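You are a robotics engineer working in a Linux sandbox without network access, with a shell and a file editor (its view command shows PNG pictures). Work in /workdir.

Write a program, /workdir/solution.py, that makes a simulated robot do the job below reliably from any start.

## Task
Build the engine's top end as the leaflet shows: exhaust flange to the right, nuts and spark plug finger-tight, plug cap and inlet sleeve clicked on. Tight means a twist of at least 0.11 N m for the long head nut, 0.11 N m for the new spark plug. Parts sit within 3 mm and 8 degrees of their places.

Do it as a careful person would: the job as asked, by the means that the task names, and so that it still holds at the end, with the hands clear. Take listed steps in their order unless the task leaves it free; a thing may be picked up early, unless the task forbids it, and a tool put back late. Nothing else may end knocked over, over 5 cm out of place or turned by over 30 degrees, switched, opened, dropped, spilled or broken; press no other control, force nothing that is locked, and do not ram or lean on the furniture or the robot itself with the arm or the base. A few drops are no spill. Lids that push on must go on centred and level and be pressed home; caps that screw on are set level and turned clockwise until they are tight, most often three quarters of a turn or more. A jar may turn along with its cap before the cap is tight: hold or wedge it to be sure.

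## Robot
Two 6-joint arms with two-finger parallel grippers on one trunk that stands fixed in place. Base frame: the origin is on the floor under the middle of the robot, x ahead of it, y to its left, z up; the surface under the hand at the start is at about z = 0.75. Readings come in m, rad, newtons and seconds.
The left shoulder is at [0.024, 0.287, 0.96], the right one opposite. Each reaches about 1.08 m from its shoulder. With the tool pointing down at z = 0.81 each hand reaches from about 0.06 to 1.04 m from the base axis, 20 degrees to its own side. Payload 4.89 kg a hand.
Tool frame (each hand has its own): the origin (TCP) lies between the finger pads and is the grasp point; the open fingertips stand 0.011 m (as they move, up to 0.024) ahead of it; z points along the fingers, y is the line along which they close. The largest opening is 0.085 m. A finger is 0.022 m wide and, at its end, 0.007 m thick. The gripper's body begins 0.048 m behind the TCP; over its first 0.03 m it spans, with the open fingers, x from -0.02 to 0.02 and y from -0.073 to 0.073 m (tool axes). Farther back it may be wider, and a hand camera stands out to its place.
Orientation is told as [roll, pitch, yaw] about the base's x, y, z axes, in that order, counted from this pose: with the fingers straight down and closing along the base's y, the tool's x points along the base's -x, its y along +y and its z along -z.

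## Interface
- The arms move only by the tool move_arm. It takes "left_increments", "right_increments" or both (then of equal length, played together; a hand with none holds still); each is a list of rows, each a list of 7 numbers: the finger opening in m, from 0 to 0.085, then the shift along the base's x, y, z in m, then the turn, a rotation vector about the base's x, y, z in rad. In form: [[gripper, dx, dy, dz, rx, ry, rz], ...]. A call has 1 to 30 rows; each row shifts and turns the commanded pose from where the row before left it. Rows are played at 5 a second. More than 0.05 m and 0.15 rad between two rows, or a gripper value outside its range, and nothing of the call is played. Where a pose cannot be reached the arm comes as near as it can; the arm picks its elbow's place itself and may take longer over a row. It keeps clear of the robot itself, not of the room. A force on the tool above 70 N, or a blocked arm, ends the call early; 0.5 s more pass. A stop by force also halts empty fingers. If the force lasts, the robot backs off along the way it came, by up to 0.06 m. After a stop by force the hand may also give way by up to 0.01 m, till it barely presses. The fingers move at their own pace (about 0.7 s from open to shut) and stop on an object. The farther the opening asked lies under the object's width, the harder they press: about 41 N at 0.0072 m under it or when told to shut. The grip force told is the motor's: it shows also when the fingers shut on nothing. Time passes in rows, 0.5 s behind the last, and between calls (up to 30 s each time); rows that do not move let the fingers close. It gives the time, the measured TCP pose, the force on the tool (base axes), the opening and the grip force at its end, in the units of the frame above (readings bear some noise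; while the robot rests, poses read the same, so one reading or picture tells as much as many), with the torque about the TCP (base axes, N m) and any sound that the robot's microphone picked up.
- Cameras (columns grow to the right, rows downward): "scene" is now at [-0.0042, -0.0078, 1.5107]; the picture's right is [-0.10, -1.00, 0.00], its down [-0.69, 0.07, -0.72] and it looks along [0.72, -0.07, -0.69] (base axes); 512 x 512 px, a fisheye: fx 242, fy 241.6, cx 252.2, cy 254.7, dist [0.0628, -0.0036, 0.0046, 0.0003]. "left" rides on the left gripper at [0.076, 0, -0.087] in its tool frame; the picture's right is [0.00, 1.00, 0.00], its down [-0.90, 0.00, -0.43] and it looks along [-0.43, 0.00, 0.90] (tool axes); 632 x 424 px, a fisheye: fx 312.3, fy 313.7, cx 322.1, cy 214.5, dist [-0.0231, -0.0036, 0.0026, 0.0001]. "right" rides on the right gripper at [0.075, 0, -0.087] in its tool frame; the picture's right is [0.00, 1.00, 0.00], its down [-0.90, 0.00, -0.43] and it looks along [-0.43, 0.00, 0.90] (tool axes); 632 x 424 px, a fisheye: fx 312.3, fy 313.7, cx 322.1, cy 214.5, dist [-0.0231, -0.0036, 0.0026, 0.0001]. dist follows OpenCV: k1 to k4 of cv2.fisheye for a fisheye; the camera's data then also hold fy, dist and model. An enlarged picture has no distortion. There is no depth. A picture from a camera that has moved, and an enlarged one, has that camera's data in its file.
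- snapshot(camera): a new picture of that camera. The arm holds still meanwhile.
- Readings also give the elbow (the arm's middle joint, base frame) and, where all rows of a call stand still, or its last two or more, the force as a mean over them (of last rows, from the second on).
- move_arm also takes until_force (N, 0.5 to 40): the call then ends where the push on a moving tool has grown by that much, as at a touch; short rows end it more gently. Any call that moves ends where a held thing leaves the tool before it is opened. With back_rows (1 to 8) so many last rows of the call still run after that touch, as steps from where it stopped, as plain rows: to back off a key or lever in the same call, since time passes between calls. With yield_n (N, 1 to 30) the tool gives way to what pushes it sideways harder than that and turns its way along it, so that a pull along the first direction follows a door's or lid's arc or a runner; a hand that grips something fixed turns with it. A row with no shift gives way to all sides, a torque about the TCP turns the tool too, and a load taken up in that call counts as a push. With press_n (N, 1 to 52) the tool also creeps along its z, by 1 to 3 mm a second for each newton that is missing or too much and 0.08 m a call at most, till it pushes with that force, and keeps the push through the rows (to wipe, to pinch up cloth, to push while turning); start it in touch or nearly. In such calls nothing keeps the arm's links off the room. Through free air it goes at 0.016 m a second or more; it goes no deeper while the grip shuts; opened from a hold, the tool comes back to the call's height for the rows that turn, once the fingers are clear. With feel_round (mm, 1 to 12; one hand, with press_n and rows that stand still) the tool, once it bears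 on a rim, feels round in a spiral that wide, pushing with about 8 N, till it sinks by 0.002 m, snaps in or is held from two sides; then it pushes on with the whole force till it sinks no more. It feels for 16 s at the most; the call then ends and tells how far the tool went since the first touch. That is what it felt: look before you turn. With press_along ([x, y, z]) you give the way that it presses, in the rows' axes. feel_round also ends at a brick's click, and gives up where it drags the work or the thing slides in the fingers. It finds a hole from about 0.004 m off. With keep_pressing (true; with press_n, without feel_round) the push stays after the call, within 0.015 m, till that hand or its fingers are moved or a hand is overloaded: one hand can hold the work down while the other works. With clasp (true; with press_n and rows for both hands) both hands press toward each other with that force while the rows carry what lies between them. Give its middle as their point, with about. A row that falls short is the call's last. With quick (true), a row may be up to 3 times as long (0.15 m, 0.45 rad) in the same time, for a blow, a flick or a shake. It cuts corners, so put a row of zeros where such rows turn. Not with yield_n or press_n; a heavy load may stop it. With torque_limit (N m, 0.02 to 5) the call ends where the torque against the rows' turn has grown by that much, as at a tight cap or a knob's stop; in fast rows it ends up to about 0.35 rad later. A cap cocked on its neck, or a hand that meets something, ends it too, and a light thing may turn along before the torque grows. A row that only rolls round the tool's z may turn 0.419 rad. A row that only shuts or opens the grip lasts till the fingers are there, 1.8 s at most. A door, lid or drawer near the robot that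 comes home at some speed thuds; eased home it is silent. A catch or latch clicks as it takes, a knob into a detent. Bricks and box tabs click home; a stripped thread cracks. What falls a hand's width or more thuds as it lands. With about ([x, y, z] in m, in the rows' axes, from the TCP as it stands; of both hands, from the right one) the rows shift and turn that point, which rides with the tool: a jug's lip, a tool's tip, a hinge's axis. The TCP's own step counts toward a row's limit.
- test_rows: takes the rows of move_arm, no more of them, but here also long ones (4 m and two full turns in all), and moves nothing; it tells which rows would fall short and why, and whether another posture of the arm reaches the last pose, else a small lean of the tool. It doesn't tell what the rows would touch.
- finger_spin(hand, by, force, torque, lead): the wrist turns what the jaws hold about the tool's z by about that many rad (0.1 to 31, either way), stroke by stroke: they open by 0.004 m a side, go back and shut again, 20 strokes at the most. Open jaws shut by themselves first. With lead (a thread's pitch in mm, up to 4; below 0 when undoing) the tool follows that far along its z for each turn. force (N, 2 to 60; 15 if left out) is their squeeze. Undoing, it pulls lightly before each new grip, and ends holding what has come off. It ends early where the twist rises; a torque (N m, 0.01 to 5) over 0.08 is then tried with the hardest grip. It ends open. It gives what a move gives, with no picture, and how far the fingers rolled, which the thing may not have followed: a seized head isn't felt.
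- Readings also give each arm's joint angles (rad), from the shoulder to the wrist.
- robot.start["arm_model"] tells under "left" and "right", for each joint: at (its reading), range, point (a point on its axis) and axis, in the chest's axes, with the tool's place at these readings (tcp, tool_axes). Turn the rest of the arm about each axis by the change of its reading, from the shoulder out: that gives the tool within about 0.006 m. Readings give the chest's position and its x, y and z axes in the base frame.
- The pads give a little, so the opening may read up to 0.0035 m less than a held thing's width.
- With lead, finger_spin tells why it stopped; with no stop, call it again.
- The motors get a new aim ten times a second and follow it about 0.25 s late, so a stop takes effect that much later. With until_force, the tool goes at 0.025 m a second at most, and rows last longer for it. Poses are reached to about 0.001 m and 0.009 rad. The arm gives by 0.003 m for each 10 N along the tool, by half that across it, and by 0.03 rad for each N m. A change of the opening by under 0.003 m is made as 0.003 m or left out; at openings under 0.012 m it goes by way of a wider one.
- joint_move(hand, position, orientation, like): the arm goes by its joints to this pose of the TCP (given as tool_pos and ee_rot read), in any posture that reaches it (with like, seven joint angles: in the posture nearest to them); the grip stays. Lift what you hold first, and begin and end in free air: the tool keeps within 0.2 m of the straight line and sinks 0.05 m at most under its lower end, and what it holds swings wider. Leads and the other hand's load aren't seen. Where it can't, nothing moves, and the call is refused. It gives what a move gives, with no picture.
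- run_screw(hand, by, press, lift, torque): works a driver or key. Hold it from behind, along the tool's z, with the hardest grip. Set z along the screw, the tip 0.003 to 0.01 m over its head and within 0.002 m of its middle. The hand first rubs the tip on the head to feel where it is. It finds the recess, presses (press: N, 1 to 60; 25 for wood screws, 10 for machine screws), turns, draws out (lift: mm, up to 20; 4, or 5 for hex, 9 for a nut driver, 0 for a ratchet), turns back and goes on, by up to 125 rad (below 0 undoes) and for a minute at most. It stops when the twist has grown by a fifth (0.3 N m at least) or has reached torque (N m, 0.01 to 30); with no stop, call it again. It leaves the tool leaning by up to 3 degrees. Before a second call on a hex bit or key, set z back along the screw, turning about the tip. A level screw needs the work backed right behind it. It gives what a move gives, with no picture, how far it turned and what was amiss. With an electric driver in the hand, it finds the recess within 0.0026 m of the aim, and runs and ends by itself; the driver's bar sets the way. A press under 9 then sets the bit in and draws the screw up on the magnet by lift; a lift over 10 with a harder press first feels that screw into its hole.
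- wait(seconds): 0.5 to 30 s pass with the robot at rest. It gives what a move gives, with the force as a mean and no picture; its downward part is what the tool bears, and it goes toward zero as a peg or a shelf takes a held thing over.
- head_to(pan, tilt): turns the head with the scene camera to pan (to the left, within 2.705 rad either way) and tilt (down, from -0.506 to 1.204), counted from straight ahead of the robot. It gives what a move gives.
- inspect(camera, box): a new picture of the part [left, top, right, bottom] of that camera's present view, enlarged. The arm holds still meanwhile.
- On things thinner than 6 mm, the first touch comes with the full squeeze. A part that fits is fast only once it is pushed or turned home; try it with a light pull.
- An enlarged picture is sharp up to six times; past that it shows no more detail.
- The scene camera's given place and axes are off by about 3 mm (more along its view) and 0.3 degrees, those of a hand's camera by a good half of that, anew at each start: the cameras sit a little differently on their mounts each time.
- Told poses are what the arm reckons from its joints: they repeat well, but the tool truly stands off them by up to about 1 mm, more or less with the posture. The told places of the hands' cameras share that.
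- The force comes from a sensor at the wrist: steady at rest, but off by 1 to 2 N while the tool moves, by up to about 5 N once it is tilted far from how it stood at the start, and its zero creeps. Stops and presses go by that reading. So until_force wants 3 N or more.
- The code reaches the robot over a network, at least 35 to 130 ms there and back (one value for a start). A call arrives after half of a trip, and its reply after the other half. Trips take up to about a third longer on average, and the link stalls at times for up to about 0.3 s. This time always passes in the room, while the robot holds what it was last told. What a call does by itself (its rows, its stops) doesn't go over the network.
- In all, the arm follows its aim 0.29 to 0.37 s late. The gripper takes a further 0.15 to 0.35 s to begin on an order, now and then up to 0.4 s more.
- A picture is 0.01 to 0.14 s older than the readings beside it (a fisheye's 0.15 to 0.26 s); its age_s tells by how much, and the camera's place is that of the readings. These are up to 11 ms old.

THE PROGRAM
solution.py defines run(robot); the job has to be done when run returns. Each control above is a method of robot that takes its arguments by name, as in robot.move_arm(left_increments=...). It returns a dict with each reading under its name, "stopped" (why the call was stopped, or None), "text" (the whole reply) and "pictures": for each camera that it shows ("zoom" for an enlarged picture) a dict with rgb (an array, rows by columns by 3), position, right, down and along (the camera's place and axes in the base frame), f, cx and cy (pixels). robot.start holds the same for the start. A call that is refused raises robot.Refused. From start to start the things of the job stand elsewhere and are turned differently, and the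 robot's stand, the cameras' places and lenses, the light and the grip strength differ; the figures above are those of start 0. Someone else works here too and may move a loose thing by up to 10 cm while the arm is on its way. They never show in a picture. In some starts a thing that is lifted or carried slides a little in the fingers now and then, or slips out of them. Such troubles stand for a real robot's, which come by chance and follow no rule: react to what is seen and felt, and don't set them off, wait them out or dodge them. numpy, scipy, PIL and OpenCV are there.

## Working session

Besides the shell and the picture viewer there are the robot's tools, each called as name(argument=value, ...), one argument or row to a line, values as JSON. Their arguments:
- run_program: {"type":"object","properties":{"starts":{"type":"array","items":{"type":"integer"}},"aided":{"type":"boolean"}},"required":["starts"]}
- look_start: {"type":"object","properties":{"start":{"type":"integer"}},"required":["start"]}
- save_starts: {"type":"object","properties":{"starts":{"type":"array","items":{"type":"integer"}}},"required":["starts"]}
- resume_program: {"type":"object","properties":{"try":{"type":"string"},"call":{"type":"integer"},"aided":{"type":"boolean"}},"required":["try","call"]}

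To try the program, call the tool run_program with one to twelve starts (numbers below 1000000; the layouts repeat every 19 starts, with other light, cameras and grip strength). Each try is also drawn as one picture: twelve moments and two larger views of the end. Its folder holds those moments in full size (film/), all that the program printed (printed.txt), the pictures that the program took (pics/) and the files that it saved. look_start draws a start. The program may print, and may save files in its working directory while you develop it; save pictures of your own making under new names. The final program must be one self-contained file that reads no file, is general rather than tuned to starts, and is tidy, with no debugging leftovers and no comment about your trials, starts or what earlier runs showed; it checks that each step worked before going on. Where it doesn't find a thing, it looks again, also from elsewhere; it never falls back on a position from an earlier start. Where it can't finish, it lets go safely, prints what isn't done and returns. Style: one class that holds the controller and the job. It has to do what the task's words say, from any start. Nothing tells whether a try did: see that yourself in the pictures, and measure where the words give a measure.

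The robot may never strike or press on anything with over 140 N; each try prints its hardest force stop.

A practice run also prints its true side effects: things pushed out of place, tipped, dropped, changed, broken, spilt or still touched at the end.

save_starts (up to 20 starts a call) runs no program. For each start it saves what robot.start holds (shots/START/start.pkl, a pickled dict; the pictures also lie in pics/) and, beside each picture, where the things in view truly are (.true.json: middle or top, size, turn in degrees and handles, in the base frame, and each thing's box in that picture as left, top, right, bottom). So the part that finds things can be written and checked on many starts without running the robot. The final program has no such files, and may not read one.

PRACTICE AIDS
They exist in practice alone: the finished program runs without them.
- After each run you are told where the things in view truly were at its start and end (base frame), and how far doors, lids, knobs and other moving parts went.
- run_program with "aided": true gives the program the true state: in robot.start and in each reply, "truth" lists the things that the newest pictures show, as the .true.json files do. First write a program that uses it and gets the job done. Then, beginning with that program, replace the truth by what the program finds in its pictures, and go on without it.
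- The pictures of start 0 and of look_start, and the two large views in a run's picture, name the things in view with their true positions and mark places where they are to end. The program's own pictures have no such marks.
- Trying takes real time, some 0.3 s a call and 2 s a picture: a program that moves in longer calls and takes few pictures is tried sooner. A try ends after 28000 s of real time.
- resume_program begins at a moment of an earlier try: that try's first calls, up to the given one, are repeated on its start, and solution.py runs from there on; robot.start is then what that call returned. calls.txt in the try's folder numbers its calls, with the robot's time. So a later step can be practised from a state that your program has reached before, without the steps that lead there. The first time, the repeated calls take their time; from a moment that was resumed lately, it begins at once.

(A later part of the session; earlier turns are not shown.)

```bash
cd /workdir; cat src/0_head.py src/a_geo.py src/b_space.py src/c1_kinds.py
```

```text
"""Builds the top end of the engine with two arms, guided by the cameras and by touch.

Every part has an edge model. A part is found by matching its model in a plan view, measured by
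fitting the model to close pictures, measured again in the fingers, put in its place under a force
guard, and looked at once more before the next step. Lengths are metres; MM marks millimetres.
"""
import itertools
import re
from types import SimpleNamespace

import cv2
import numpy as np
from scipy.spatial.transform import Rotation

MM = 0.001
UP = np.array([0.0, 0.0, 1.0])
HANDS = ("left", "right")
BENCH_HEIGHT = 0.75
WIDE_OPEN = 0.085
ROLL_LIMIT = 2.95
FAINT_EDGE = 0.02
EDGE_NOISE = 0.5 * MM
FAIR_FIT = 0.3
SEATED_FIT = 0.42
GOOD_FIT = 0.55
QUARTERS = [(1, 1), (-1, 1), (-1, -1), (1, -1)]
PICK_PLAY = 9 * MM
RELEASE_PLAY = 5 * MM
HOVER = 22 * MM
BERTH = 0.02
WIDE_BERTH = 0.05
LACK_COSTS = (800, 2200)
EDGE_MARGIN = 0.12
THREAD_PITCH = 1.25
FINGER_TIGHT = 0.2
TIGHT_ENOUGH = 0.15
PRESSING = 22.0
ATTEMPTS = 10


class Setback(Exception):
    """A step went wrong in a way that another attempt may put right."""


class Unfinished(Exception):
    """The job cannot go on."""


# ---------------------------------------------------------------- geometry

def unit(v):
    v = np.asarray(v, float)
    return v / np.maximum(np.linalg.norm(v, axis=-1, keepdims=True), 1e-12)


def wrap(angle, period=2 * np.pi):
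    return (angle + period / 2) % period - period / 2


def heading(angle):
    return np.array([np.cos(angle), np.sin(angle), 0.0])


def turn(vector):
    return cv2.Rodrigues(np.asarray(vector, float))[0]


def turn_between(a, b):
    """The rotation vector that takes orientation a to orientation b."""
    return Rotation.from_matrix(b @ a.T).as_rotvec()


def angle_between(a, b):
    return float(np.arccos(np.clip(unit(a) @ unit(b), -1, 1)))


def swing(a, b):
    """The shortest rotation vector from direction a to direction b."""
    return unit(np.cross(a, b)) * angle_between(a, b)


def frame(position=(0, 0, 0), axes=np.eye(3)):
    pose = np.eye(4)
    pose[:3, :3], pose[:3, 3] = axes, position
    return pose


def upright(position, yaw=0.0):
    return frame(position, turn(UP * yaw))


def lying(position, yaw):
    """A pose whose z axis lies level along the heading, with its x axis up."""
    along = heading(yaw)
    return frame(position, np.column_stack([UP, np.cross(along, UP), along]))


def downward(position, yaw=0.0, lean=0.0):
    """A tool pose with the camera on the side of the heading; lean tips the hand to that side."""
    return frame(position, turn(UP * yaw) @ turn([0, lean, 0]) @ np.diag([1.0, -1.0, -1.0]))


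def shifted(pose, by):
    return frame(pose[:3, 3] + by, pose[:3, :3])


def carry(pose, points):
    return np.asarray(points, float) @ pose[:3, :3].T + pose[:3, 3]


def yaw_of(pose):
    return float(np.arctan2(pose[1, 0], pose[0, 0]))


def inverse(pose):
    return frame(-pose[:3, :3].T @ pose[:3, 3], pose[:3, :3].T)


# ---------------------------------------------------------------- pictures

def make_view(picture):
    axes = np.column_stack([picture["right"], picture["down"], picture["along"]])
    return SimpleNamespace(
        image=cv2.GaussianBlur(picture["rgb"].astype(np.float32) / 255, (0, 0), 0.7),
        pose=frame(picture["position"], Rotation.from_matrix(axes).as_matrix()), dist=picture.get("dist"), fingers=[],
        focal=np.array([picture["f"], picture.get("fy", picture["f"])]), centre=np.array([picture["cx"], picture["cy"]]))


def remounted(view, change):
    """The view as it would be with the lens shifted and turned on its mount."""
    return SimpleNamespace(**{**vars(view), "pose": view.lens @ change @ inverse(view.lens) @ view.pose})


def project(view, points):
    local = (np.asarray(points, float) - view.pose[:3, 3]) @ view.pose[:3, :3]
    if view.dist is None:
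        scale = 1 / np.maximum(local[..., 2], 1e-3)
    else:
        radius = np.maximum(np.hypot(local[..., 0], local[..., 1]), 1e-9)
        angle = np.arctan2(radius, local[..., 2])
        scale = angle * np.polyval([*view.dist[::-1], 1], angle ** 2) / radius
    return local[..., :2] * scale[..., None] * view.focal + view.centre


def sample(view, pixels):
    """Colours at an array (rows, columns, 2) of pixel places; NaN outside the picture."""
    pixels = np.clip(pixels, -9, 9999).astype(np.float32)
    return cv2.remap(view.image, pixels[..., 0], pixels[..., 1], cv2.INTER_LINEAR,
                     borderMode=cv2.BORDER_CONSTANT, borderValue=(np.nan,) * 3)


def in_picture(view, points):
    pixels = project(view, points)
    return ((pixels > 2) & (pixels < np.array(view.image.shape[1::-1]) - 3)).all(-1)


def plan_grid(pose, half, step):
    """Points of a square patch in the xy plane of a pose; rows run along x, columns along y."""
    count = int(round(half / step))
    line = np.arange(-count, count + 1) * step
    x, y = np.meshgrid(line, line, indexing="ij")
    return carry(pose, np.stack([x, y, np.zeros_like(x)], -1))


# ---------------------------------------------------------------- edge models
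# An edge set has rows of (point, tangent, shade). Shade +1 or -1 asks for the brighter side to
# lie right or left of the tangent as the camera sees it; 0 takes either.

def ring(radius, z=0.0, x=0.0, y=0.0, shade=0, count=32, arc=(0, 2 * np.pi)):
    """A circle about z; seen from above, shade +1 means brighter outside."""
    a = arc[0] + (np.arange(count) + 0.5) * (arc[1] - arc[0]) / count
    c, s, one = np.cos(a), np.sin(a), np.ones(count)
    return np.column_stack([x + radius * c, y + radius * s, z * one, -s, c, 0 * one, shade * one])


def line(a, b, shade=0, count=12):
    a, b = np.asarray(a, float), np.asarray(b, float)
    points = a + np.outer((np.arange(count) + 0.5) / count, b - a)
    return np.column_stack([points, np.tile([*unit(b - a), shade], (count, 1))])


def outline(corners, z, shade=0, count=12, trim=0.0):
    """The sides of a polygon given counter-clockwise, each cut short by trim at both ends."""
    corners = np.column_stack([corners, np.full(len(corners), z)])
    return np.vstack([line(a + trim * unit(b - a), b - trim * unit(b - a), shade, count)
                      for a, b in zip(corners, np.roll(corners, -1, 0))])


def flanks(eye, radius, low, high, x=0.0, y=0.0, shade=0, count=10):
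    """The two outlines of a cylinder along z as seen from eye; shade +1 means brighter outside."""
    bearing = np.arctan2(eye[1] - y, eye[0] - x)
    spread = np.arccos(radius / max(np.hypot(eye[0] - x, eye[1] - y), 1.5 * radius))
    right, left = ([x + radius * np.cos(a), y + radius * np.sin(a)] for a in (bearing + spread, bearing - spread))
    return np.vstack([line([*right, low], [*right, high], shade, count), line([*left, high], [*left, low], shade, count)])


def placed(pose, edges):
    return np.column_stack([carry(pose, edges[:, :3]), edges[:, 3:6] @ pose[:3, :3].T, edges[:, 6]])


def edge_pixels(view, edges):
    """Where edges fall in a picture, their normals there, and pixels per metre at each."""
    at = project(view, edges[:, :3])
    along = unit(project(view, edges[:, :3] + 1e-4 * edges[:, 3:6]) - at)
    scale = view.focal[0] / np.linalg.norm(edges[:, :3] - view.pose[:3, 3], axis=1)
    return at, np.column_stack([-along[:, 1], along[:, 0]]), scale


def edge_contrast(view, at, normal, shade, offsets):
    """The step in colour across each edge at offsets (pixels) along its normal."""
    along = np.column_stack([normal[:, 1], -normal[:, 0]])
    places = at[:, None] + offsets[..., None] * normal[:, None]
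    step = sum(sample(view, places + normal[:, None] + k * along[:, None])
               - sample(view, places - normal[:, None] + k * along[:, None]) for k in (-1.5, 0, 1.5)) / 3
    size = np.nan_to_num(np.linalg.norm(step, axis=-1))
    return np.where(step.sum(-1) * shade[:, None] < 0, 0, size)


def find_edges(view, edges, reach):
    """For each model edge: the nearest clear picture edge within reach, its normal and a weight."""
    at, normal, scale = edge_pixels(view, edges)
    span = np.maximum(reach * scale, 1.5)
    offsets = np.arange(-int(span.max() + 1.5), int(span.max() + 1.5) + 1, dtype=float)
    size = edge_contrast(view, at, normal, edges[:, 6], offsets)
    before, middle, after = size[:, :-2], size[:, 1:-1], size[:, 2:]
    nearness = np.exp(-0.5 * (offsets[1:-1] / span[:, None] / 0.7) ** 2) * (abs(offsets[1:-1]) <= span[:, None] + 0.5)
    merit = np.sqrt(middle) * nearness * ((middle >= before) & (middle > after))
    rows, best = np.arange(len(at)), merit.argmax(1)
    b, m, a = before[rows, best], middle[rows, best], after[rows, best]
    offset = offsets[1:-1][best] + np.clip(0.5 * (a - b) / np.maximum(2 * m - a - b, 1e-6), -0.5, 0.5)
    weight = np.clip((m - FAINT_EDGE) / (3 * FAINT_EDGE), 0, 1) * (merit[rows, best] > 0)
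    return at + offset[:, None] * normal, normal / scale[:, None], weight


def linearise(scene, values, spread, targets):
    """How far each edge lies from its target along the normal, and how that grows with each value."""
    def misses(trial):
        return np.concatenate([((project(view, edges[:, :3]) - target) * normal).sum(1)
                               for (view, edges), (target, normal, *_) in zip(scene(trial), targets)])

    miss = misses(values)
    return miss, np.column_stack([(misses(values + 1e-3 * nudge) - miss) / 1e-3 for nudge in np.diag(spread)])


def sweep_edges(scene, spread):
    """Try thousands of values within the spread and give those at which most edges show."""
    pairs = scene(0 * spread)
    pixels = [edge_pixels(view, edges) for view, edges in pairs]
    _, slope = linearise(scene, 0 * spread, spread, [(at, normal / scale[:, None]) for at, normal, scale in pixels])
    size = np.sqrt(np.mean((slope ** 2).sum(1)))
    step = max(0.1 * MM, size / 30)
    offsets = np.arange(-120, 121) * step
    shown = np.vstack([edge_contrast(view, at, normal, edges[:, 6], np.outer(scale, offsets))
                       for (view, edges), (at, normal, scale) in zip(pairs, pixels)])
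    shown = np.tanh(shown / (5 * FAINT_EDGE)).astype(np.float32)
    dice = np.random.default_rng(0)
    rows = dice.permutation(len(slope))[:400]
    trials = dice.normal(size=(3000, len(spread)))
    for blur, width in ((0.15, 0.3), (0.08, 0.12), (0.04, 0.05), (0.02, 0)):
        table = cv2.GaussianBlur(shown[rows], (41, 1), max(blur * size / step, 0.5))
        columns = np.clip(np.rint(trials @ slope[rows].T / step).astype(int) + 120, 0, 240)
        scores = table[np.arange(len(rows)), columns].mean(1) - 0.004 * (trials ** 2).sum(1)
        trials = np.repeat(trials[np.argsort(-scores)[:60]], 25, axis=0)
        trials += width * dice.normal(size=trials.shape)
    return trials[0] * spread


def fit_edges(scene, spread, reaches, sweep=True):
    """Find the values that lay a model's edges on the pictures' edges.

    scene(values) lists (view, edges); spread says how far each value may stray from zero.
    Gives the values and the share of the edges that then have a picture edge close by.
    """
    spread = np.maximum(spread, 1e-7)
    values = sweep_edges(scene, spread) if sweep else 0 * spread
    for reach in np.array(reaches) * MM:
        found = [find_edges(view, edges, reach) for view, edges in scene(values)]
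        weight = np.concatenate([w for _, _, w in found])
        miss, slope = linearise(scene, values, spread, found)
        step = np.zeros(len(spread))
        for width in (reach, reach / 2, reach / 3, reach / 3):
            trust = weight / (1 + ((miss + slope @ step) / width) ** 2) ** 2 / EDGE_NOISE ** 2
            step = -np.linalg.solve(slope.T @ (slope * trust[:, None]) + np.eye(len(spread)),
                                    slope.T @ (trust * miss) + values / spread)
        values = values + step * spread
    return values, float(np.mean((abs(miss + slope @ step) < 0.6 * reach) * np.minimum(2 * weight, 1)))


# ---------------------------------------------------------------- room for the hand

def box(pose, low, high, corner=0.0):
    """A box between two corners (mm) in a pose, its upright edges rounded by corner."""
    low, high = np.array(low) * MM, np.array(high) * MM
    return carry(pose, (low + high) / 2), pose[:3, :3], (high - low) / 2, corner * MM


def box_distances(points, boxes):
    """Signed distances, points by boxes."""
    def outside(a, b):
        return np.hypot(np.maximum(a, 0), np.maximum(b, 0)) + np.minimum(np.maximum(a, b), 0)

    middle, axes, half, corner = (np.array(column) for column in zip(*boxes))
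    x, y, z = (abs((points[None] - middle[:, None]) @ axes) - half[:, None]).T
    return outside(outside(x + corner, y + corner) - corner, z)


def hidden(points, eye, boxes):
    """Which points the boxes, taken with square corners, hide from an eye."""
    covered = np.zeros(len(points), bool)
    for middle, axes, half, _ in boxes:
        start, way = (eye - middle) @ axes, (points - eye) @ axes + 1e-12
        a, b = (-half - start) / way, (half - start) / way
        covered |= np.maximum(np.minimum(a, b).max(1), 0) < np.minimum(np.maximum(a, b).min(1), 0.998)
    return covered


def clearances(balls, boxes):
    return box_distances(balls[:, :3], boxes).min(1) - balls[:, 3]


def tip_reach(opening):
    """How far the fingertips stand ahead of the TCP."""
    return float(np.interp(opening / MM, [0, 12, 25, 40, 60, 85], [24.3, 24.3, 23.8, 22.5, 18.7, 11.0])) * MM


def lowest_tip(tool):
    """The height of the fingertips' lowest corner."""
    return carry(tool, [[x, 0, tip_reach(0.02)] for x in (-0.011, 0.011)])[:, 2].min()


def hand_balls(opening):
    """The gripper with its camera as balls (x, y, z, radius) in the tool frame."""
    half, tip = opening / 2 / MM, tip_reach(opening) / MM
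    balls = [(0, 0, -118, 39), (0, 0, -155, 39), (0, 0, -195, 41), (-42, 0, -92, 17), (-42, 0, -108, 17),
             (82, 0, -97, 21), (55, 0, -114, 10), (0, 0, -68, 22)]
    for side in (-1, 1):
        for x in (-7.5, 0, 7.5):
            balls += [(x, side * (half + 3.5), tip - back, 3.5) for back in (3.5, 9, 16, 24, 32)]
        for x in (-5, 5):
            balls += [(x, side * (half + 7), tip - back, 6.5) for back in (12, 22, 32)]
            balls += [(x, side * (half + out), tip - 45, 10) for out in (9, 22)]
            balls += [(x, side * (half / 2 + 38), tip / 2 - 57, 11), (x, side * 64, -68 - half / 3, 11)]
        balls += [(0, side * 20, -48, 20), (0, side * 30, -80, 21)]
    return np.array(balls) * MM


def finger_boxes(tool, opening):
    """The fingers and their links, for what they hide from the camera."""
    half, tip = opening / 2 / MM, tip_reach(opening) / MM
    return [box(tool, (-x, min(side * inner, side * outer), tip - far), (x, max(side * inner, side * outer), tip - near))
            for side in (-1, 1) for x, inner, outer, near, far in
            ((11.5, half + 0.6, half + 8, 0, 40), (9, half + 6, half + 14, 5, 40), (20, half + 1, half + 50, 36, 110))]
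< truncated lines 353-469 >
    def inside(points):
        x, y, z = points.T
        return ((np.hypot(x, y) < 26) & (z < 109)) | ((abs(x) < 60) & (abs(y) < 50) & (z < 40)) | (
            (np.hypot(x + 82, y) < 17) & (z < 50))

    solids = [((-108, -96, 0), (78, 96, 3.6), 0), ((-57, -86, 0), (-34, 86, 17), 0), ((34, -86, 0), (57, 86, 17), 0),
              ((-102, -22, 0), (0, 22, 42), 0), ((-65, -55, 0), (65, 55, 36), 0), slab(46, 0, 48),
              post(13.6, 0, 53.4, -82), post(27.5, 0, 110), *[post(4, 0, 153, x, y) for x, y in square(32.5)]]
    return dict(edges=lambda eye: np.vstack([fixed, *[flanks(eye, 3.95, low, high, x, y, shade) for x, y in square(32.5)
                                                     for low, high, shade in ((100, 135, 1), (141, 151, 0))]]),
                inside=inside, solids=solids)


# ---------------------------------------------------------------- grips

def pinch(point, width, yaw=0.0, lean=0.0, cant=0.0, cost=0.0, spare=np.inf):
    """A grip: the tool in the part's frame, with the middle of the fingertips at a point. It fails if raised by spare."""
    tips = downward(np.array(point) * MM, yaw, lean) @ frame(axes=turn([cant, 0, 0]))
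    return SimpleNamespace(tool=tips @ frame([0, 0, -tip_reach(width * MM)]), width=width * MM, spare=spare * MM,
                           cost=cost + abs(lean) + abs(cant))


def top_grips(depth, width, yaws=(0.0,), x=0.0, y=0.0, leans=(0, -0.12, 0.12, -0.25, 0.25), cants=(0,), cost=0.0):
    """Grips from above whose lowest finger corner stands at the height depth."""
    return [pinch((x, y, depth + 11 * abs(np.sin(lean))), width, yaw, lean, cant, cost)
            for yaw, lean, cant in itertools.product(yaws, leans, cants)]


def side_grips(length, lies_at, *places):
    """Grips on a part that lies on its side. Those that lean towards its top can stand it up;
    the others, and those on its two ends, serve to take it out of a tight place."""
    def depth(slant):
        return min(lies_at - 0.9 - 11 * abs(np.sin(slant)), 7)

    grips = []
    for rank, (along, width) in enumerate(places):
        grips += [pinch((-depth(slant), 0, along), width, np.pi, slant - np.pi / 2, cost=rank, spare=depth(slant) + 2)
                  for slant in (0.44, 0.52, 0.0, -0.3, -0.5)]
        grips += [pinch((-2, 0, along), width, np.pi, -np.pi / 2, cost=rank + 0.3)]
    for side, aside in itertools.product((-1, 1), (0, -6, 6)):
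        grip = pinch((aside, 0, -depth(0)), length, cost=3 + abs(aside) / 20)
        grip.tool = frame([0, 0, length / 2 * MM], np.array([[0, 0, 1], [side, 0, 0], [0, side, 0]])) @ grip.tool
        grips.append(grip)
    return grips


def moved(grip, aside, deeper=0.0):
    """The grip with the tool shifted along its own x and z."""
    grip.tool = grip.tool @ frame(np.array([aside, 0, deeper]) * MM)
    return grip


def corner_grips(width, yaws=(0.0,), x=0.0):
    """Steep grips for a thin part that lies on the bench: only the corners of the pads get low enough beside it."""
    return [moved(pinch((x, 0, 0), width, yaw, lean, cost=cost), 11.8) for yaw in yaws for lean, cost in ((-0.8, 0), (-0.65, 0.6))]


def web_grips(bore):
    """Grips on a gasket's web, with one finger in the bore."""
    inner = np.sqrt(bore ** 2 - 11 ** 2)
    return [grip for aside in (0, -3, 3) for grip in
            top_grips(-6, 45 - inner, SIDEWAYS, -(45 + inner) / 2, aside, (0,) if aside else (0, -0.15, 0.15),
                      (0, -0.11, 0.11, -0.2, 0.2), abs(aside) / 3)] + corner_grips(45 - bore, SIDEWAYS, -(45 + bore) / 2)


def rim_grips():
    """Grips across a washer, with the fingers mostly to one side of it. The steep ones suit a washer that leans."""
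    return [moved(pinch((0, 0, 1.2), 19, 0, lean), aside, 4.2)
            for aside in (-7, 7) for lean in (0, -0.12, 0.12, -0.35, 0.35, -0.65, 0.65)] + corner_grips(19)


def wall_grips():
    return [grip for k in range(4) for grip in
            top_grips(61, 25.7, np.add(SIDEWAYS, k * np.pi / 2), *(39.15 * heading(k * np.pi / 2)[:2]))]


def kind(name, shape, grips, count=1, period=0.0, lies=None, reversible=False, squeeze=12.0, spare=4.0, misfit=2.3, pokes=(), hue=None):
    """A sort of part.

    It looks the same after a turn by period (0: any turn). If it can lie on its side, lies is the height
    of its axis, followed by where along it to grip and its width there, the best place first. A grip still
    holds if taken higher by spare, and is sound if the opening is within misfit of its width. pokes are ways
    to press on it with the fingertips. hue is a tone axis and the least amount by which it outdoes steel along it.
    """
    low, high = np.min([s[0] for s in shape["solids"]], 0) * MM, np.max([s[1] for s in shape["solids"]], 0) * MM
    return SimpleNamespace(name=name, grips=grips, count=count, period=period, reversible=reversible, pokes=pokes, hue=hue,
                           side_grips=lies and side_grips(high[2] / MM, *lies), lies_at=lies and lies[0] * MM, squeeze=squeeze * MM,
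                           spare=spare * MM, misfit=misfit * MM, low=low, high=high, height=high[2],
                           radius=np.hypot(high[0], high[2] / 2), **shape)


SIDEWAYS = (-np.pi / 2, np.pi / 2)
ENGINE = kind("engine", engine_shape(), [], period=2 * np.pi)
DOWEL = kind("hollow dowel", polished(turned_shape([(16, 5.6, False)], 4.4), 0.72),
             top_grips(2.5, 11.5, leans=(-0.45, -0.55)) + top_grips(5, 11.5, leans=[0], cost=1),
             2, lies=(5.75, (11, 11.5)), reversible=True, misfit=0.55)
FOOT_GASKET = kind("green foot gasket", gasket_shape(29.3, 6.2), web_grips(29.3), period=np.pi / 2, squeeze=3, spare=7, misfit=1.7,
                   pokes=[pinch((47, 0, 2), 0, 0, lean) for lean in (0.25, 0.35)], hue=(1, 0.13))
BARREL = kind("cylinder barrel", barrel_shape(), wall_grips(), period=2 * np.pi)
FLANGE = kind("exhaust flange", turned_shape([(10.3, 13.5, False), (14.3, 17.9, False)]), [])
HEAD_GASKET = kind("copper head gasket", gasket_shape(28.8, 4.5), web_grips(28.8), period=np.pi / 2, squeeze=7, spare=7, misfit=1.7,
                   hue=(0, 0.4))
HEAD = kind("cylinder head", head_shape(), top_grips(18, 32.4, SIDEWAYS, y=30) + top_grips(18, 30.6, (0, np.pi), x=31, cost=0.1),
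            period=np.pi)
WASHER = kind("head washer", turned_shape([(2.4, 9.5, False)], 4.6), rim_grips(), 4, squeeze=3.5)
NUT = kind("long head nut", polished(turned_shape([(24, 6.5, True)], 4.2), 0.33), top_grips(14.5, 13, [np.pi / 2], leans=[0]),
           4, period=np.pi / 3, lies=(6.5, (12, 15)), reversible=True)
PLUG = kind("new spark plug", turned_shape([(12, 7, False), (17, 10, False), (27, 10.5, True), (59, 5.9, False), (66, 3, False)]),
            top_grips(31, 11.8, [np.pi / 2], leans=[0]), period=np.pi / 3, lies=(10.5, (42, 11.8), (21, 24)), misfit=3.5)
CAP = kind("red plug cap", turned_shape([(35, 10, False), (46, 5.5, False)], 6.3, 30), top_grips(14, 20), lies=(10, (20, 20)), squeeze=8,
           pokes=top_grips(46, 0, leans=(0, -0.06, 0.06)))
SLEEVE = kind("inlet sleeve", turned_shape([(top, 18.4 if top < 13 else 17.3, False) for top in (2.7, 9, 12, 21.7, 28, 32)], 12.9, mouth=15.7),
              top_grips(13, 35), lies=(18.4, (16, 35)), squeeze=4, misfit=8, pokes=top_grips(32, 23, leans=(0, -0.06, 0.06)))
KINDS = [DOWEL, FOOT_GASKET, BARREL, HEAD_GASKET, HEAD, WASHER, NUT, PLUG, CAP, SLEEVE]

# The bench, the walls, the shelves and the holders that are fixed beside the engine, in its frame.
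GASKET_RACK = (-144, 290, 0), (85, 378, 3)
WASHER_RAIL = (-143, -156, 0), (35, -142, 12)
PLUG_BLOCK = (-134, -361, 0), (-94, -321, 20)
BENCH = (-192, -660, -50), (410, 452, 0)
BOARDS = [GASKET_RACK, ((-143, -164, 0), (35, -134, 3)), ENGINE.solids[0][:2]]
HOLDERS = [*BOARDS[:2], ((-144, 308, 0), (85, 316, 12)), ((-144, 352, 0), (85, 360, 12)), WASHER_RAIL, PLUG_BLOCK]
WALLS = [((-600, -775, -750), (600, -675, 1500)), ((430, -700, -750), (530, 1200, 1500)), ((-35, 460, -750), (450, 1500, 1500))]


# ---------------------------------------------------------------- the leaflet

def step(sort, place, height, entry=153, let_go=None, free=None, yaw=0.0, finish="set", guide=ENGINE):
    """A part's seat in the engine's frame.

    Its bottom first meets its guide at the height entry. The hand goes no lower with it than let_go.
    If it is to be screwed or clicked on, it first has to sink to the height free without force.
    """
    sunk = free or let_go or height
    return SimpleNamespace(kind=sort, pose=upright(np.array([*place, height]) * MM, yaw), finish=finish, guide=guide,
                           entry=(entry - height) * MM, let_go=((let_go or height) - height) * MM, free=(sunk - height) * MM,
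                           beyond=(sunk - height if finish == "click" else 0 if let_go else 3) * MM)


MIDDLE, STUDS = (0, 0), square(32.5)
LEAFLET = [step(DOWEL, STUDS[1], 48), step(DOWEL, STUDS[3], 48),
           step(FOOT_GASKET, MIDDLE, 48, let_go=118),
           step(BARREL, MIDDLE, 49.5, yaw=-np.pi / 2),
           step(HEAD_GASKET, MIDDLE, 119.5, let_go=127.5),
           step(HEAD, MIDDLE, 121, let_go=131, yaw=np.pi / 2),
           *[step(WASHER, stud, 136, let_go=149.5) for stud in STUDS],
           *[step(NUT, STUDS[k], 138.4, free=150, finish="screw") for k in (0, 2, 1, 3)],
           step(PLUG, MIDDLE, 128, entry=139, free=136, finish="screw", guide=HEAD),
           step(CAP, MIDDLE, 168, entry=194, free=180, finish="click", guide=PLUG),
           step(SLEEVE, (-82, 0), 44, entry=53.4, free=50, finish="click")]


def seat_for(sort):
    return next(seat for seat in LEAFLET if seat.kind is sort)


# ---------------------------------------------------------------- measuring parts

def middle_of(sort, pose):
    return carry(pose, [0, 0, sort.height / 2])


def solids(sort, pose):
    return [box(pose, *solid) for solid in sort.solids]


def is_large(sort):
    return sort.high[0] > 0.04


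def is_lying(pose):
    return bool(abs(pose[2, 2]) < 0.7)


def is_upright(pose):
    return bool(pose[2, 2] >= 0.7)


def is_home(seat, pose):
    miss = (pose - seat.pose)[:3, 3]
    twist = wrap(yaw_of(pose) - yaw_of(seat.pose), seat.kind.period) if is_large(seat.kind) else 0
    return (np.linalg.norm(miss[:2]) < 2.5 * MM and abs(miss[2]) < (3 if seat.finish == "set" else 4) * MM
            and angle_between(pose[:3, 2], UP) < 0.09 and abs(twist) < 0.12)


def end_for_end(sort, pose):
    return pose @ frame([0, 0, sort.height], turn([np.pi, 0, 0]))


def likenesses(sort, pose):
    """The poses in which a part looks as it does in this one."""
    if is_lying(pose):
        return [pose, end_for_end(sort, pose)][:1 + sort.reversible]
    return [pose @ upright((0, 0, 0), yaw) for yaw in np.arange(0, 6.28, sort.period or np.pi / 12)]


def quarter_turns(pose):
    return [pose @ upright((0, 0, 0), k * np.pi / 2) for k in range(4)]


def mistakable(sort, pose):
    """The poses of a part that a plan view hardly tells from this one."""
    if sort is WASHER and pose[2, 2] < 0.99:
        hinge, foot = unit(swing(UP, pose[:3, 2])), pose[:3, 3] - sort.high[0] * np.hypot(*pose[:2, 2]) * UP
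        return [frame(foot + sort.high[0] * np.sin(tilt) * UP, turn(hinge * tilt)) for tilt in (0, 0.25, 0.5, 0.7)]
    return [pose, end_for_end(sort, pose)] if sort is SLEEVE else quarter_turns(pose)[:1 + (sort is HEAD)]


def leanings(sort, pose, eye):
    """Poses in which a large part, propped on something, would look from an eye much as it does lying level."""
    mark = 0.7 * sort.height
    at = carry(pose, [0, 0, mark])
    for tilt, way, level in itertools.product((0.18, 0.33, 0.48), degrees(0, 360, 45), mistakable(sort, pose)):
        axes = turn(heading(way) * tilt) @ level[:3, :3]
        rise = 1.1 * sort.high[1] * np.sin(tilt) - mark * (1 - np.cos(tilt))
        yield frame(at + (eye - at) * rise / (eye - at)[2] - mark * axes[:, 2], axes)


def load_balls(held):
    """A held part as balls in the tool frame."""
    low, high = held.kind.low, held.kind.high
    radius = min(0.012, (high - low).min() / 2)
    lines = [np.linspace(a + radius, b - radius, int((b - a) / 0.02) + 2) for a, b in zip(low, high)]
    points = carry(held.grip, list(itertools.product(*lines)))
    return np.column_stack([points, np.full(len(points), radius)])


def seen_edges(sort, pose, view, screens=()):
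    """A part's edges, in its own frame, that neither itself, the fingers nor other boxes hide."""
    eye = carry(inverse(pose), view.pose[:3, 3])
    edges = sort.edges(eye / MM) * [MM, MM, MM, 1, 1, 1, 1]
    edges = unhidden(edges, eye, lambda points: sort.inside(points / MM))
    return edges[~hidden(carry(pose, edges[:, :3]), view.pose[:3, 3], [*screens, *view.fingers])]


def nudged(pose, values, axes, pivot):
    """A pose shifted along and turned about the given axes, the turn being about pivot."""
    spin = turn(axes @ values[3:6])
    return frame(pivot + spin @ (pose[:3, 3] - pivot) + axes @ values[:3], spin @ pose[:3, :3])


def fit_part(sort, pose, views, spread, axes=np.eye(3), screens=()):
    """The pose of a part that suits the pictures best, and how well. spread: three shifts, three turns."""
    spread = np.array(spread, float)
    for share in (1, 0.6, 0.3):
        seen = [(view, seen_edges(sort, pose, view, screens)) for view in views]
        seen = [(view, edges[in_picture(view, carry(pose, edges[:, :3]))]) for view, edges in seen]
        seen = [(view, edges) for view, edges in seen if len(edges) > 12]
        if not seen:
            return pose, 0.0
        start, pivot = pose, middle_of(sort, pose)

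        def scene(values):
            return [(view, placed(nudged(start, values, axes, pivot), edges)) for view, edges in seen]

        values, quality = fit_edges(scene, share * spread, (0.7, 0.5, 0.4), sweep=share > 0.5)
        pose = nudged(start, values, axes, pivot)
    return pose, quality


def flange_side(pose, view):
    """A barrel's pose, turned by quarters to where a picture shows its exhaust flange, and by what margin."""
    shown = [(fit_part(FLANGE, way @ lying([52 * MM, 0, 34 * MM], 0), [view], [0.5 * MM] * 3 + [0] * 3, screens=solids(BARREL, way)[:2])[1], way)
             for way in quarter_turns(pose)]
    shown.sort(key=lambda side: -side[0])
    return shown[0][1], shown[0][0] - shown[1][0]


def fin_side(pose, view):
    """A head's pose, turned by a quarter if a picture shows its fins running the other way, and by what margin."""
    spots = np.vstack([plan_grid(way @ frame([34 * MM, 0, 27 * MM]), 10 * MM, MM) for way in quarter_turns(pose)])
    steps = [np.nan_to_num(abs(sample(view, project(view, spots + by)) - sample(view, project(view, spots - by)))).sum()
             for by in 0.8 * MM * pose[:3, :2].T]
    return quarter_turns(pose)[np.argmax(steps)], np.ptp(steps) / (sum(steps) + 1)


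def right_way_round(sort, pose, view):
    return flange_side(pose, view) if sort is BARREL else fin_side(pose, view) if sort is HEAD else (pose, 1.0)
```

```bash
cd /workdir; sed -n 1,200p src/c1_kinds.py | head -100; sed -n 68,85p src/b_space.py
```

```text
# ---------------------------------------------------------------- the parts, in millimetres
# A shape gives its edges as seen from an eye, tells which points lie inside it, and lists the
# boxes (low corner, high corner, rounding) that it fills.

def square(half):
    return [(a * half, b * half) for a, b in QUARTERS]


def hexagon(flat):
    return [flat / np.cos(np.pi / 6) * heading(np.pi / 6 + k * np.pi / 3)[:2] for k in range(6)]


def stud_holes(radius, z, shade=0):
    return np.vstack([ring(radius, z, x, y, shade, 16) for x, y in square(32.5)])


def post(radius, low, high, x=0.0, y=0.0):
    return (x - radius, y - radius, low), (x + radius, y + radius, high), radius


def slab(half, low, high):
    return (-half, -half, low), (half, half, high), 10


def turned_shape(sections, bore=0.0, depth=np.inf, mouth=None):
    """Sections (top, radius, is a hexagon) stacked along z, bored from a mouth at the bottom to a depth."""
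    tops = np.array([section[0] for section in sections], float)
    height = tops[-1]

    def edges(eye):
        found = [ring(radius, z) for radius, z in ((mouth or bore, 0), (bore, height)) if bore and z < depth]
        for low, (high, radius, six) in zip([0, *tops], sections):
            count = int(2 + (high - low) / 1.5)
            if six:
                found += [outline(hexagon(radius), z, count=5) for z in (low, high)]
                found += [line([*corner, low], [*corner, high], count=count) for corner in hexagon(radius)]
            else:
                found += [ring(radius, z, count=int(20 + 2 * radius)) for z in (low, high)]
                found += [flanks(eye, radius, low, high, count=count)]
        return np.vstack(found)

    def inside(points):
        radius, six = np.array(sections, float)[np.minimum(np.searchsorted(tops, points[:, 2]), len(tops) - 1), 1:].T
        out = np.hypot(points[:, 0], points[:, 1])
        flat = abs(points @ np.transpose([heading(k * np.pi / 3) for k in range(3)])).max(1)
        return ((np.where(six, flat, out) < radius - 0.15) & (abs(points[:, 2] - height / 2) < height / 2 - 0.15)
                & ((out > bore + 0.15) | (points[:, 2] > depth) | (bore == 0)))

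    return dict(edges=edges, inside=inside, solids=[post(radius * (1.155 if six else 1), low, high)
                                                    for low, (high, radius, six) in zip([0, *tops], sections)])


def polished(shape, cone):
    """A tube whose sides mirror their surroundings: from within cone of its axis only the nearer end shows."""
    def edges(eye):
        found = shape["edges"](eye)
        if abs(unit(eye)[2]) < np.cos(cone):
            return found
        return found[found[:, 2] == (found[:, 2].max() if eye[2] > 0 else 0)]

    return {**shape, "edges": edges}


def gasket_shape(bore, hole):
    found = np.vstack([outline(square(45), 1.5, count=20, trim=12), ring(bore, 1.5, count=64), stud_holes(hole, 1.5)])
    return dict(edges=lambda eye: found, inside=lambda points: points[:, 2] < 0, solids=[slab(45, 0, 1.5)])


def barrel_shape():
    found = np.vstack([outline(square(45), 70, -1, 20, trim=12), ring(28.5, 69, shade=1, count=64), stud_holes(6.05, 70, 1)])
    return dict(edges=lambda eye: found, inside=lambda points: points[:, 2] < 0,
                solids=[slab(52, 0, 65), slab(45, 0, 70), ((40, -18, 15), (66, 18, 52), 0)])


def head_shape():
    fins = [(x, y, 16.5) for x in (-15, -7.5, 0, 7.5, 15) for y in (-33.5, 33.5)]
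    fins += [(side * x, 0, 15.3) for x in (20, 27.3, 34.6, 42, 49.3) for side in (-1, 1)]
    found = np.vstack([outline(square(52), 12, count=20, trim=15), stud_holes(4.6, 15, 1), stud_holes(10.2, 15),
                       ring(7.4, 18, shade=1), ring(12.7, 18),
                       *[line([x + side * 1.2, y - half, 30], [x + side * 1.2, y + half, 30], count=3)
                         for x, y, half in fins for side in (-1, 1)]])
    middle, half = np.array([(x, y) for x, y, _ in fins]), np.array([(1.1, half) for _, _, half in fins])

    def inside(points):
        return (points[:, 2] < 29.8) & (abs(points[:, None, :2] - middle) < half).all(-1).any(-1)

    groups = [((x - wide, y - long, 0), (x + wide, y + long, 30), 0) for side in (-1, 1)
              for x, y, wide, long in ((0, side * 33.5, 16.2, 16.5), (side * 34.65, 0, 15.85, 15.3))]
    return dict(edges=lambda eye: found, inside=inside, solids=[slab(52, 0, 11.5), *groups])


def engine_shape():
    fixed = np.vstack([outline([(77.8, 95.7), (-107.6, 95.7), (-107.6, -95.7), (77.8, -95.7)], 3.6, count=24),
                       outline(square(46), 48, -1, 16, trim=12), ring(25.65, 110, shade=-1, count=48),
                       ring(11.1, 53.4, -82, shade=1), ring(13.6, 53.4, -82), stud_holes(3, 153)])

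    def inside(points):
        x, y, z = points.T

def finger_edges(opening):
    """The borders of the grey strip that each finger shows the camera, in the tool frame."""
    half, tip = opening / 2 / MM, tip_reach(opening) / MM
    found = []
    for side in (-1, 1):
        inner, outer = side * (half + 1.4), side * (half + 6.5)
        found += [line([11, inner, tip - 36], [11, inner, tip - 6], side, 40),
                  line([11, outer, tip - 16], [11, outer, tip - 36], side, 40),
                  line([11, outer - side, tip - 37.4], [11, inner + side, tip - 37.4], side, 60)]
    return np.vstack(found) * [MM, MM, MM, 1, 1, 1, 1]


def unhidden(edges, eye, inside):
    """The edges from which the way to the eye does not pass through a solid."""
    steps = np.geomspace(0.8, 130, 36) * MM
    points = edges[:, None, :3] + unit(eye - edges[:, :3])[:, None] * steps[:, None]
    return edges[~inside(points.reshape(-1, 3)).reshape(len(edges), -1).any(1)]
```

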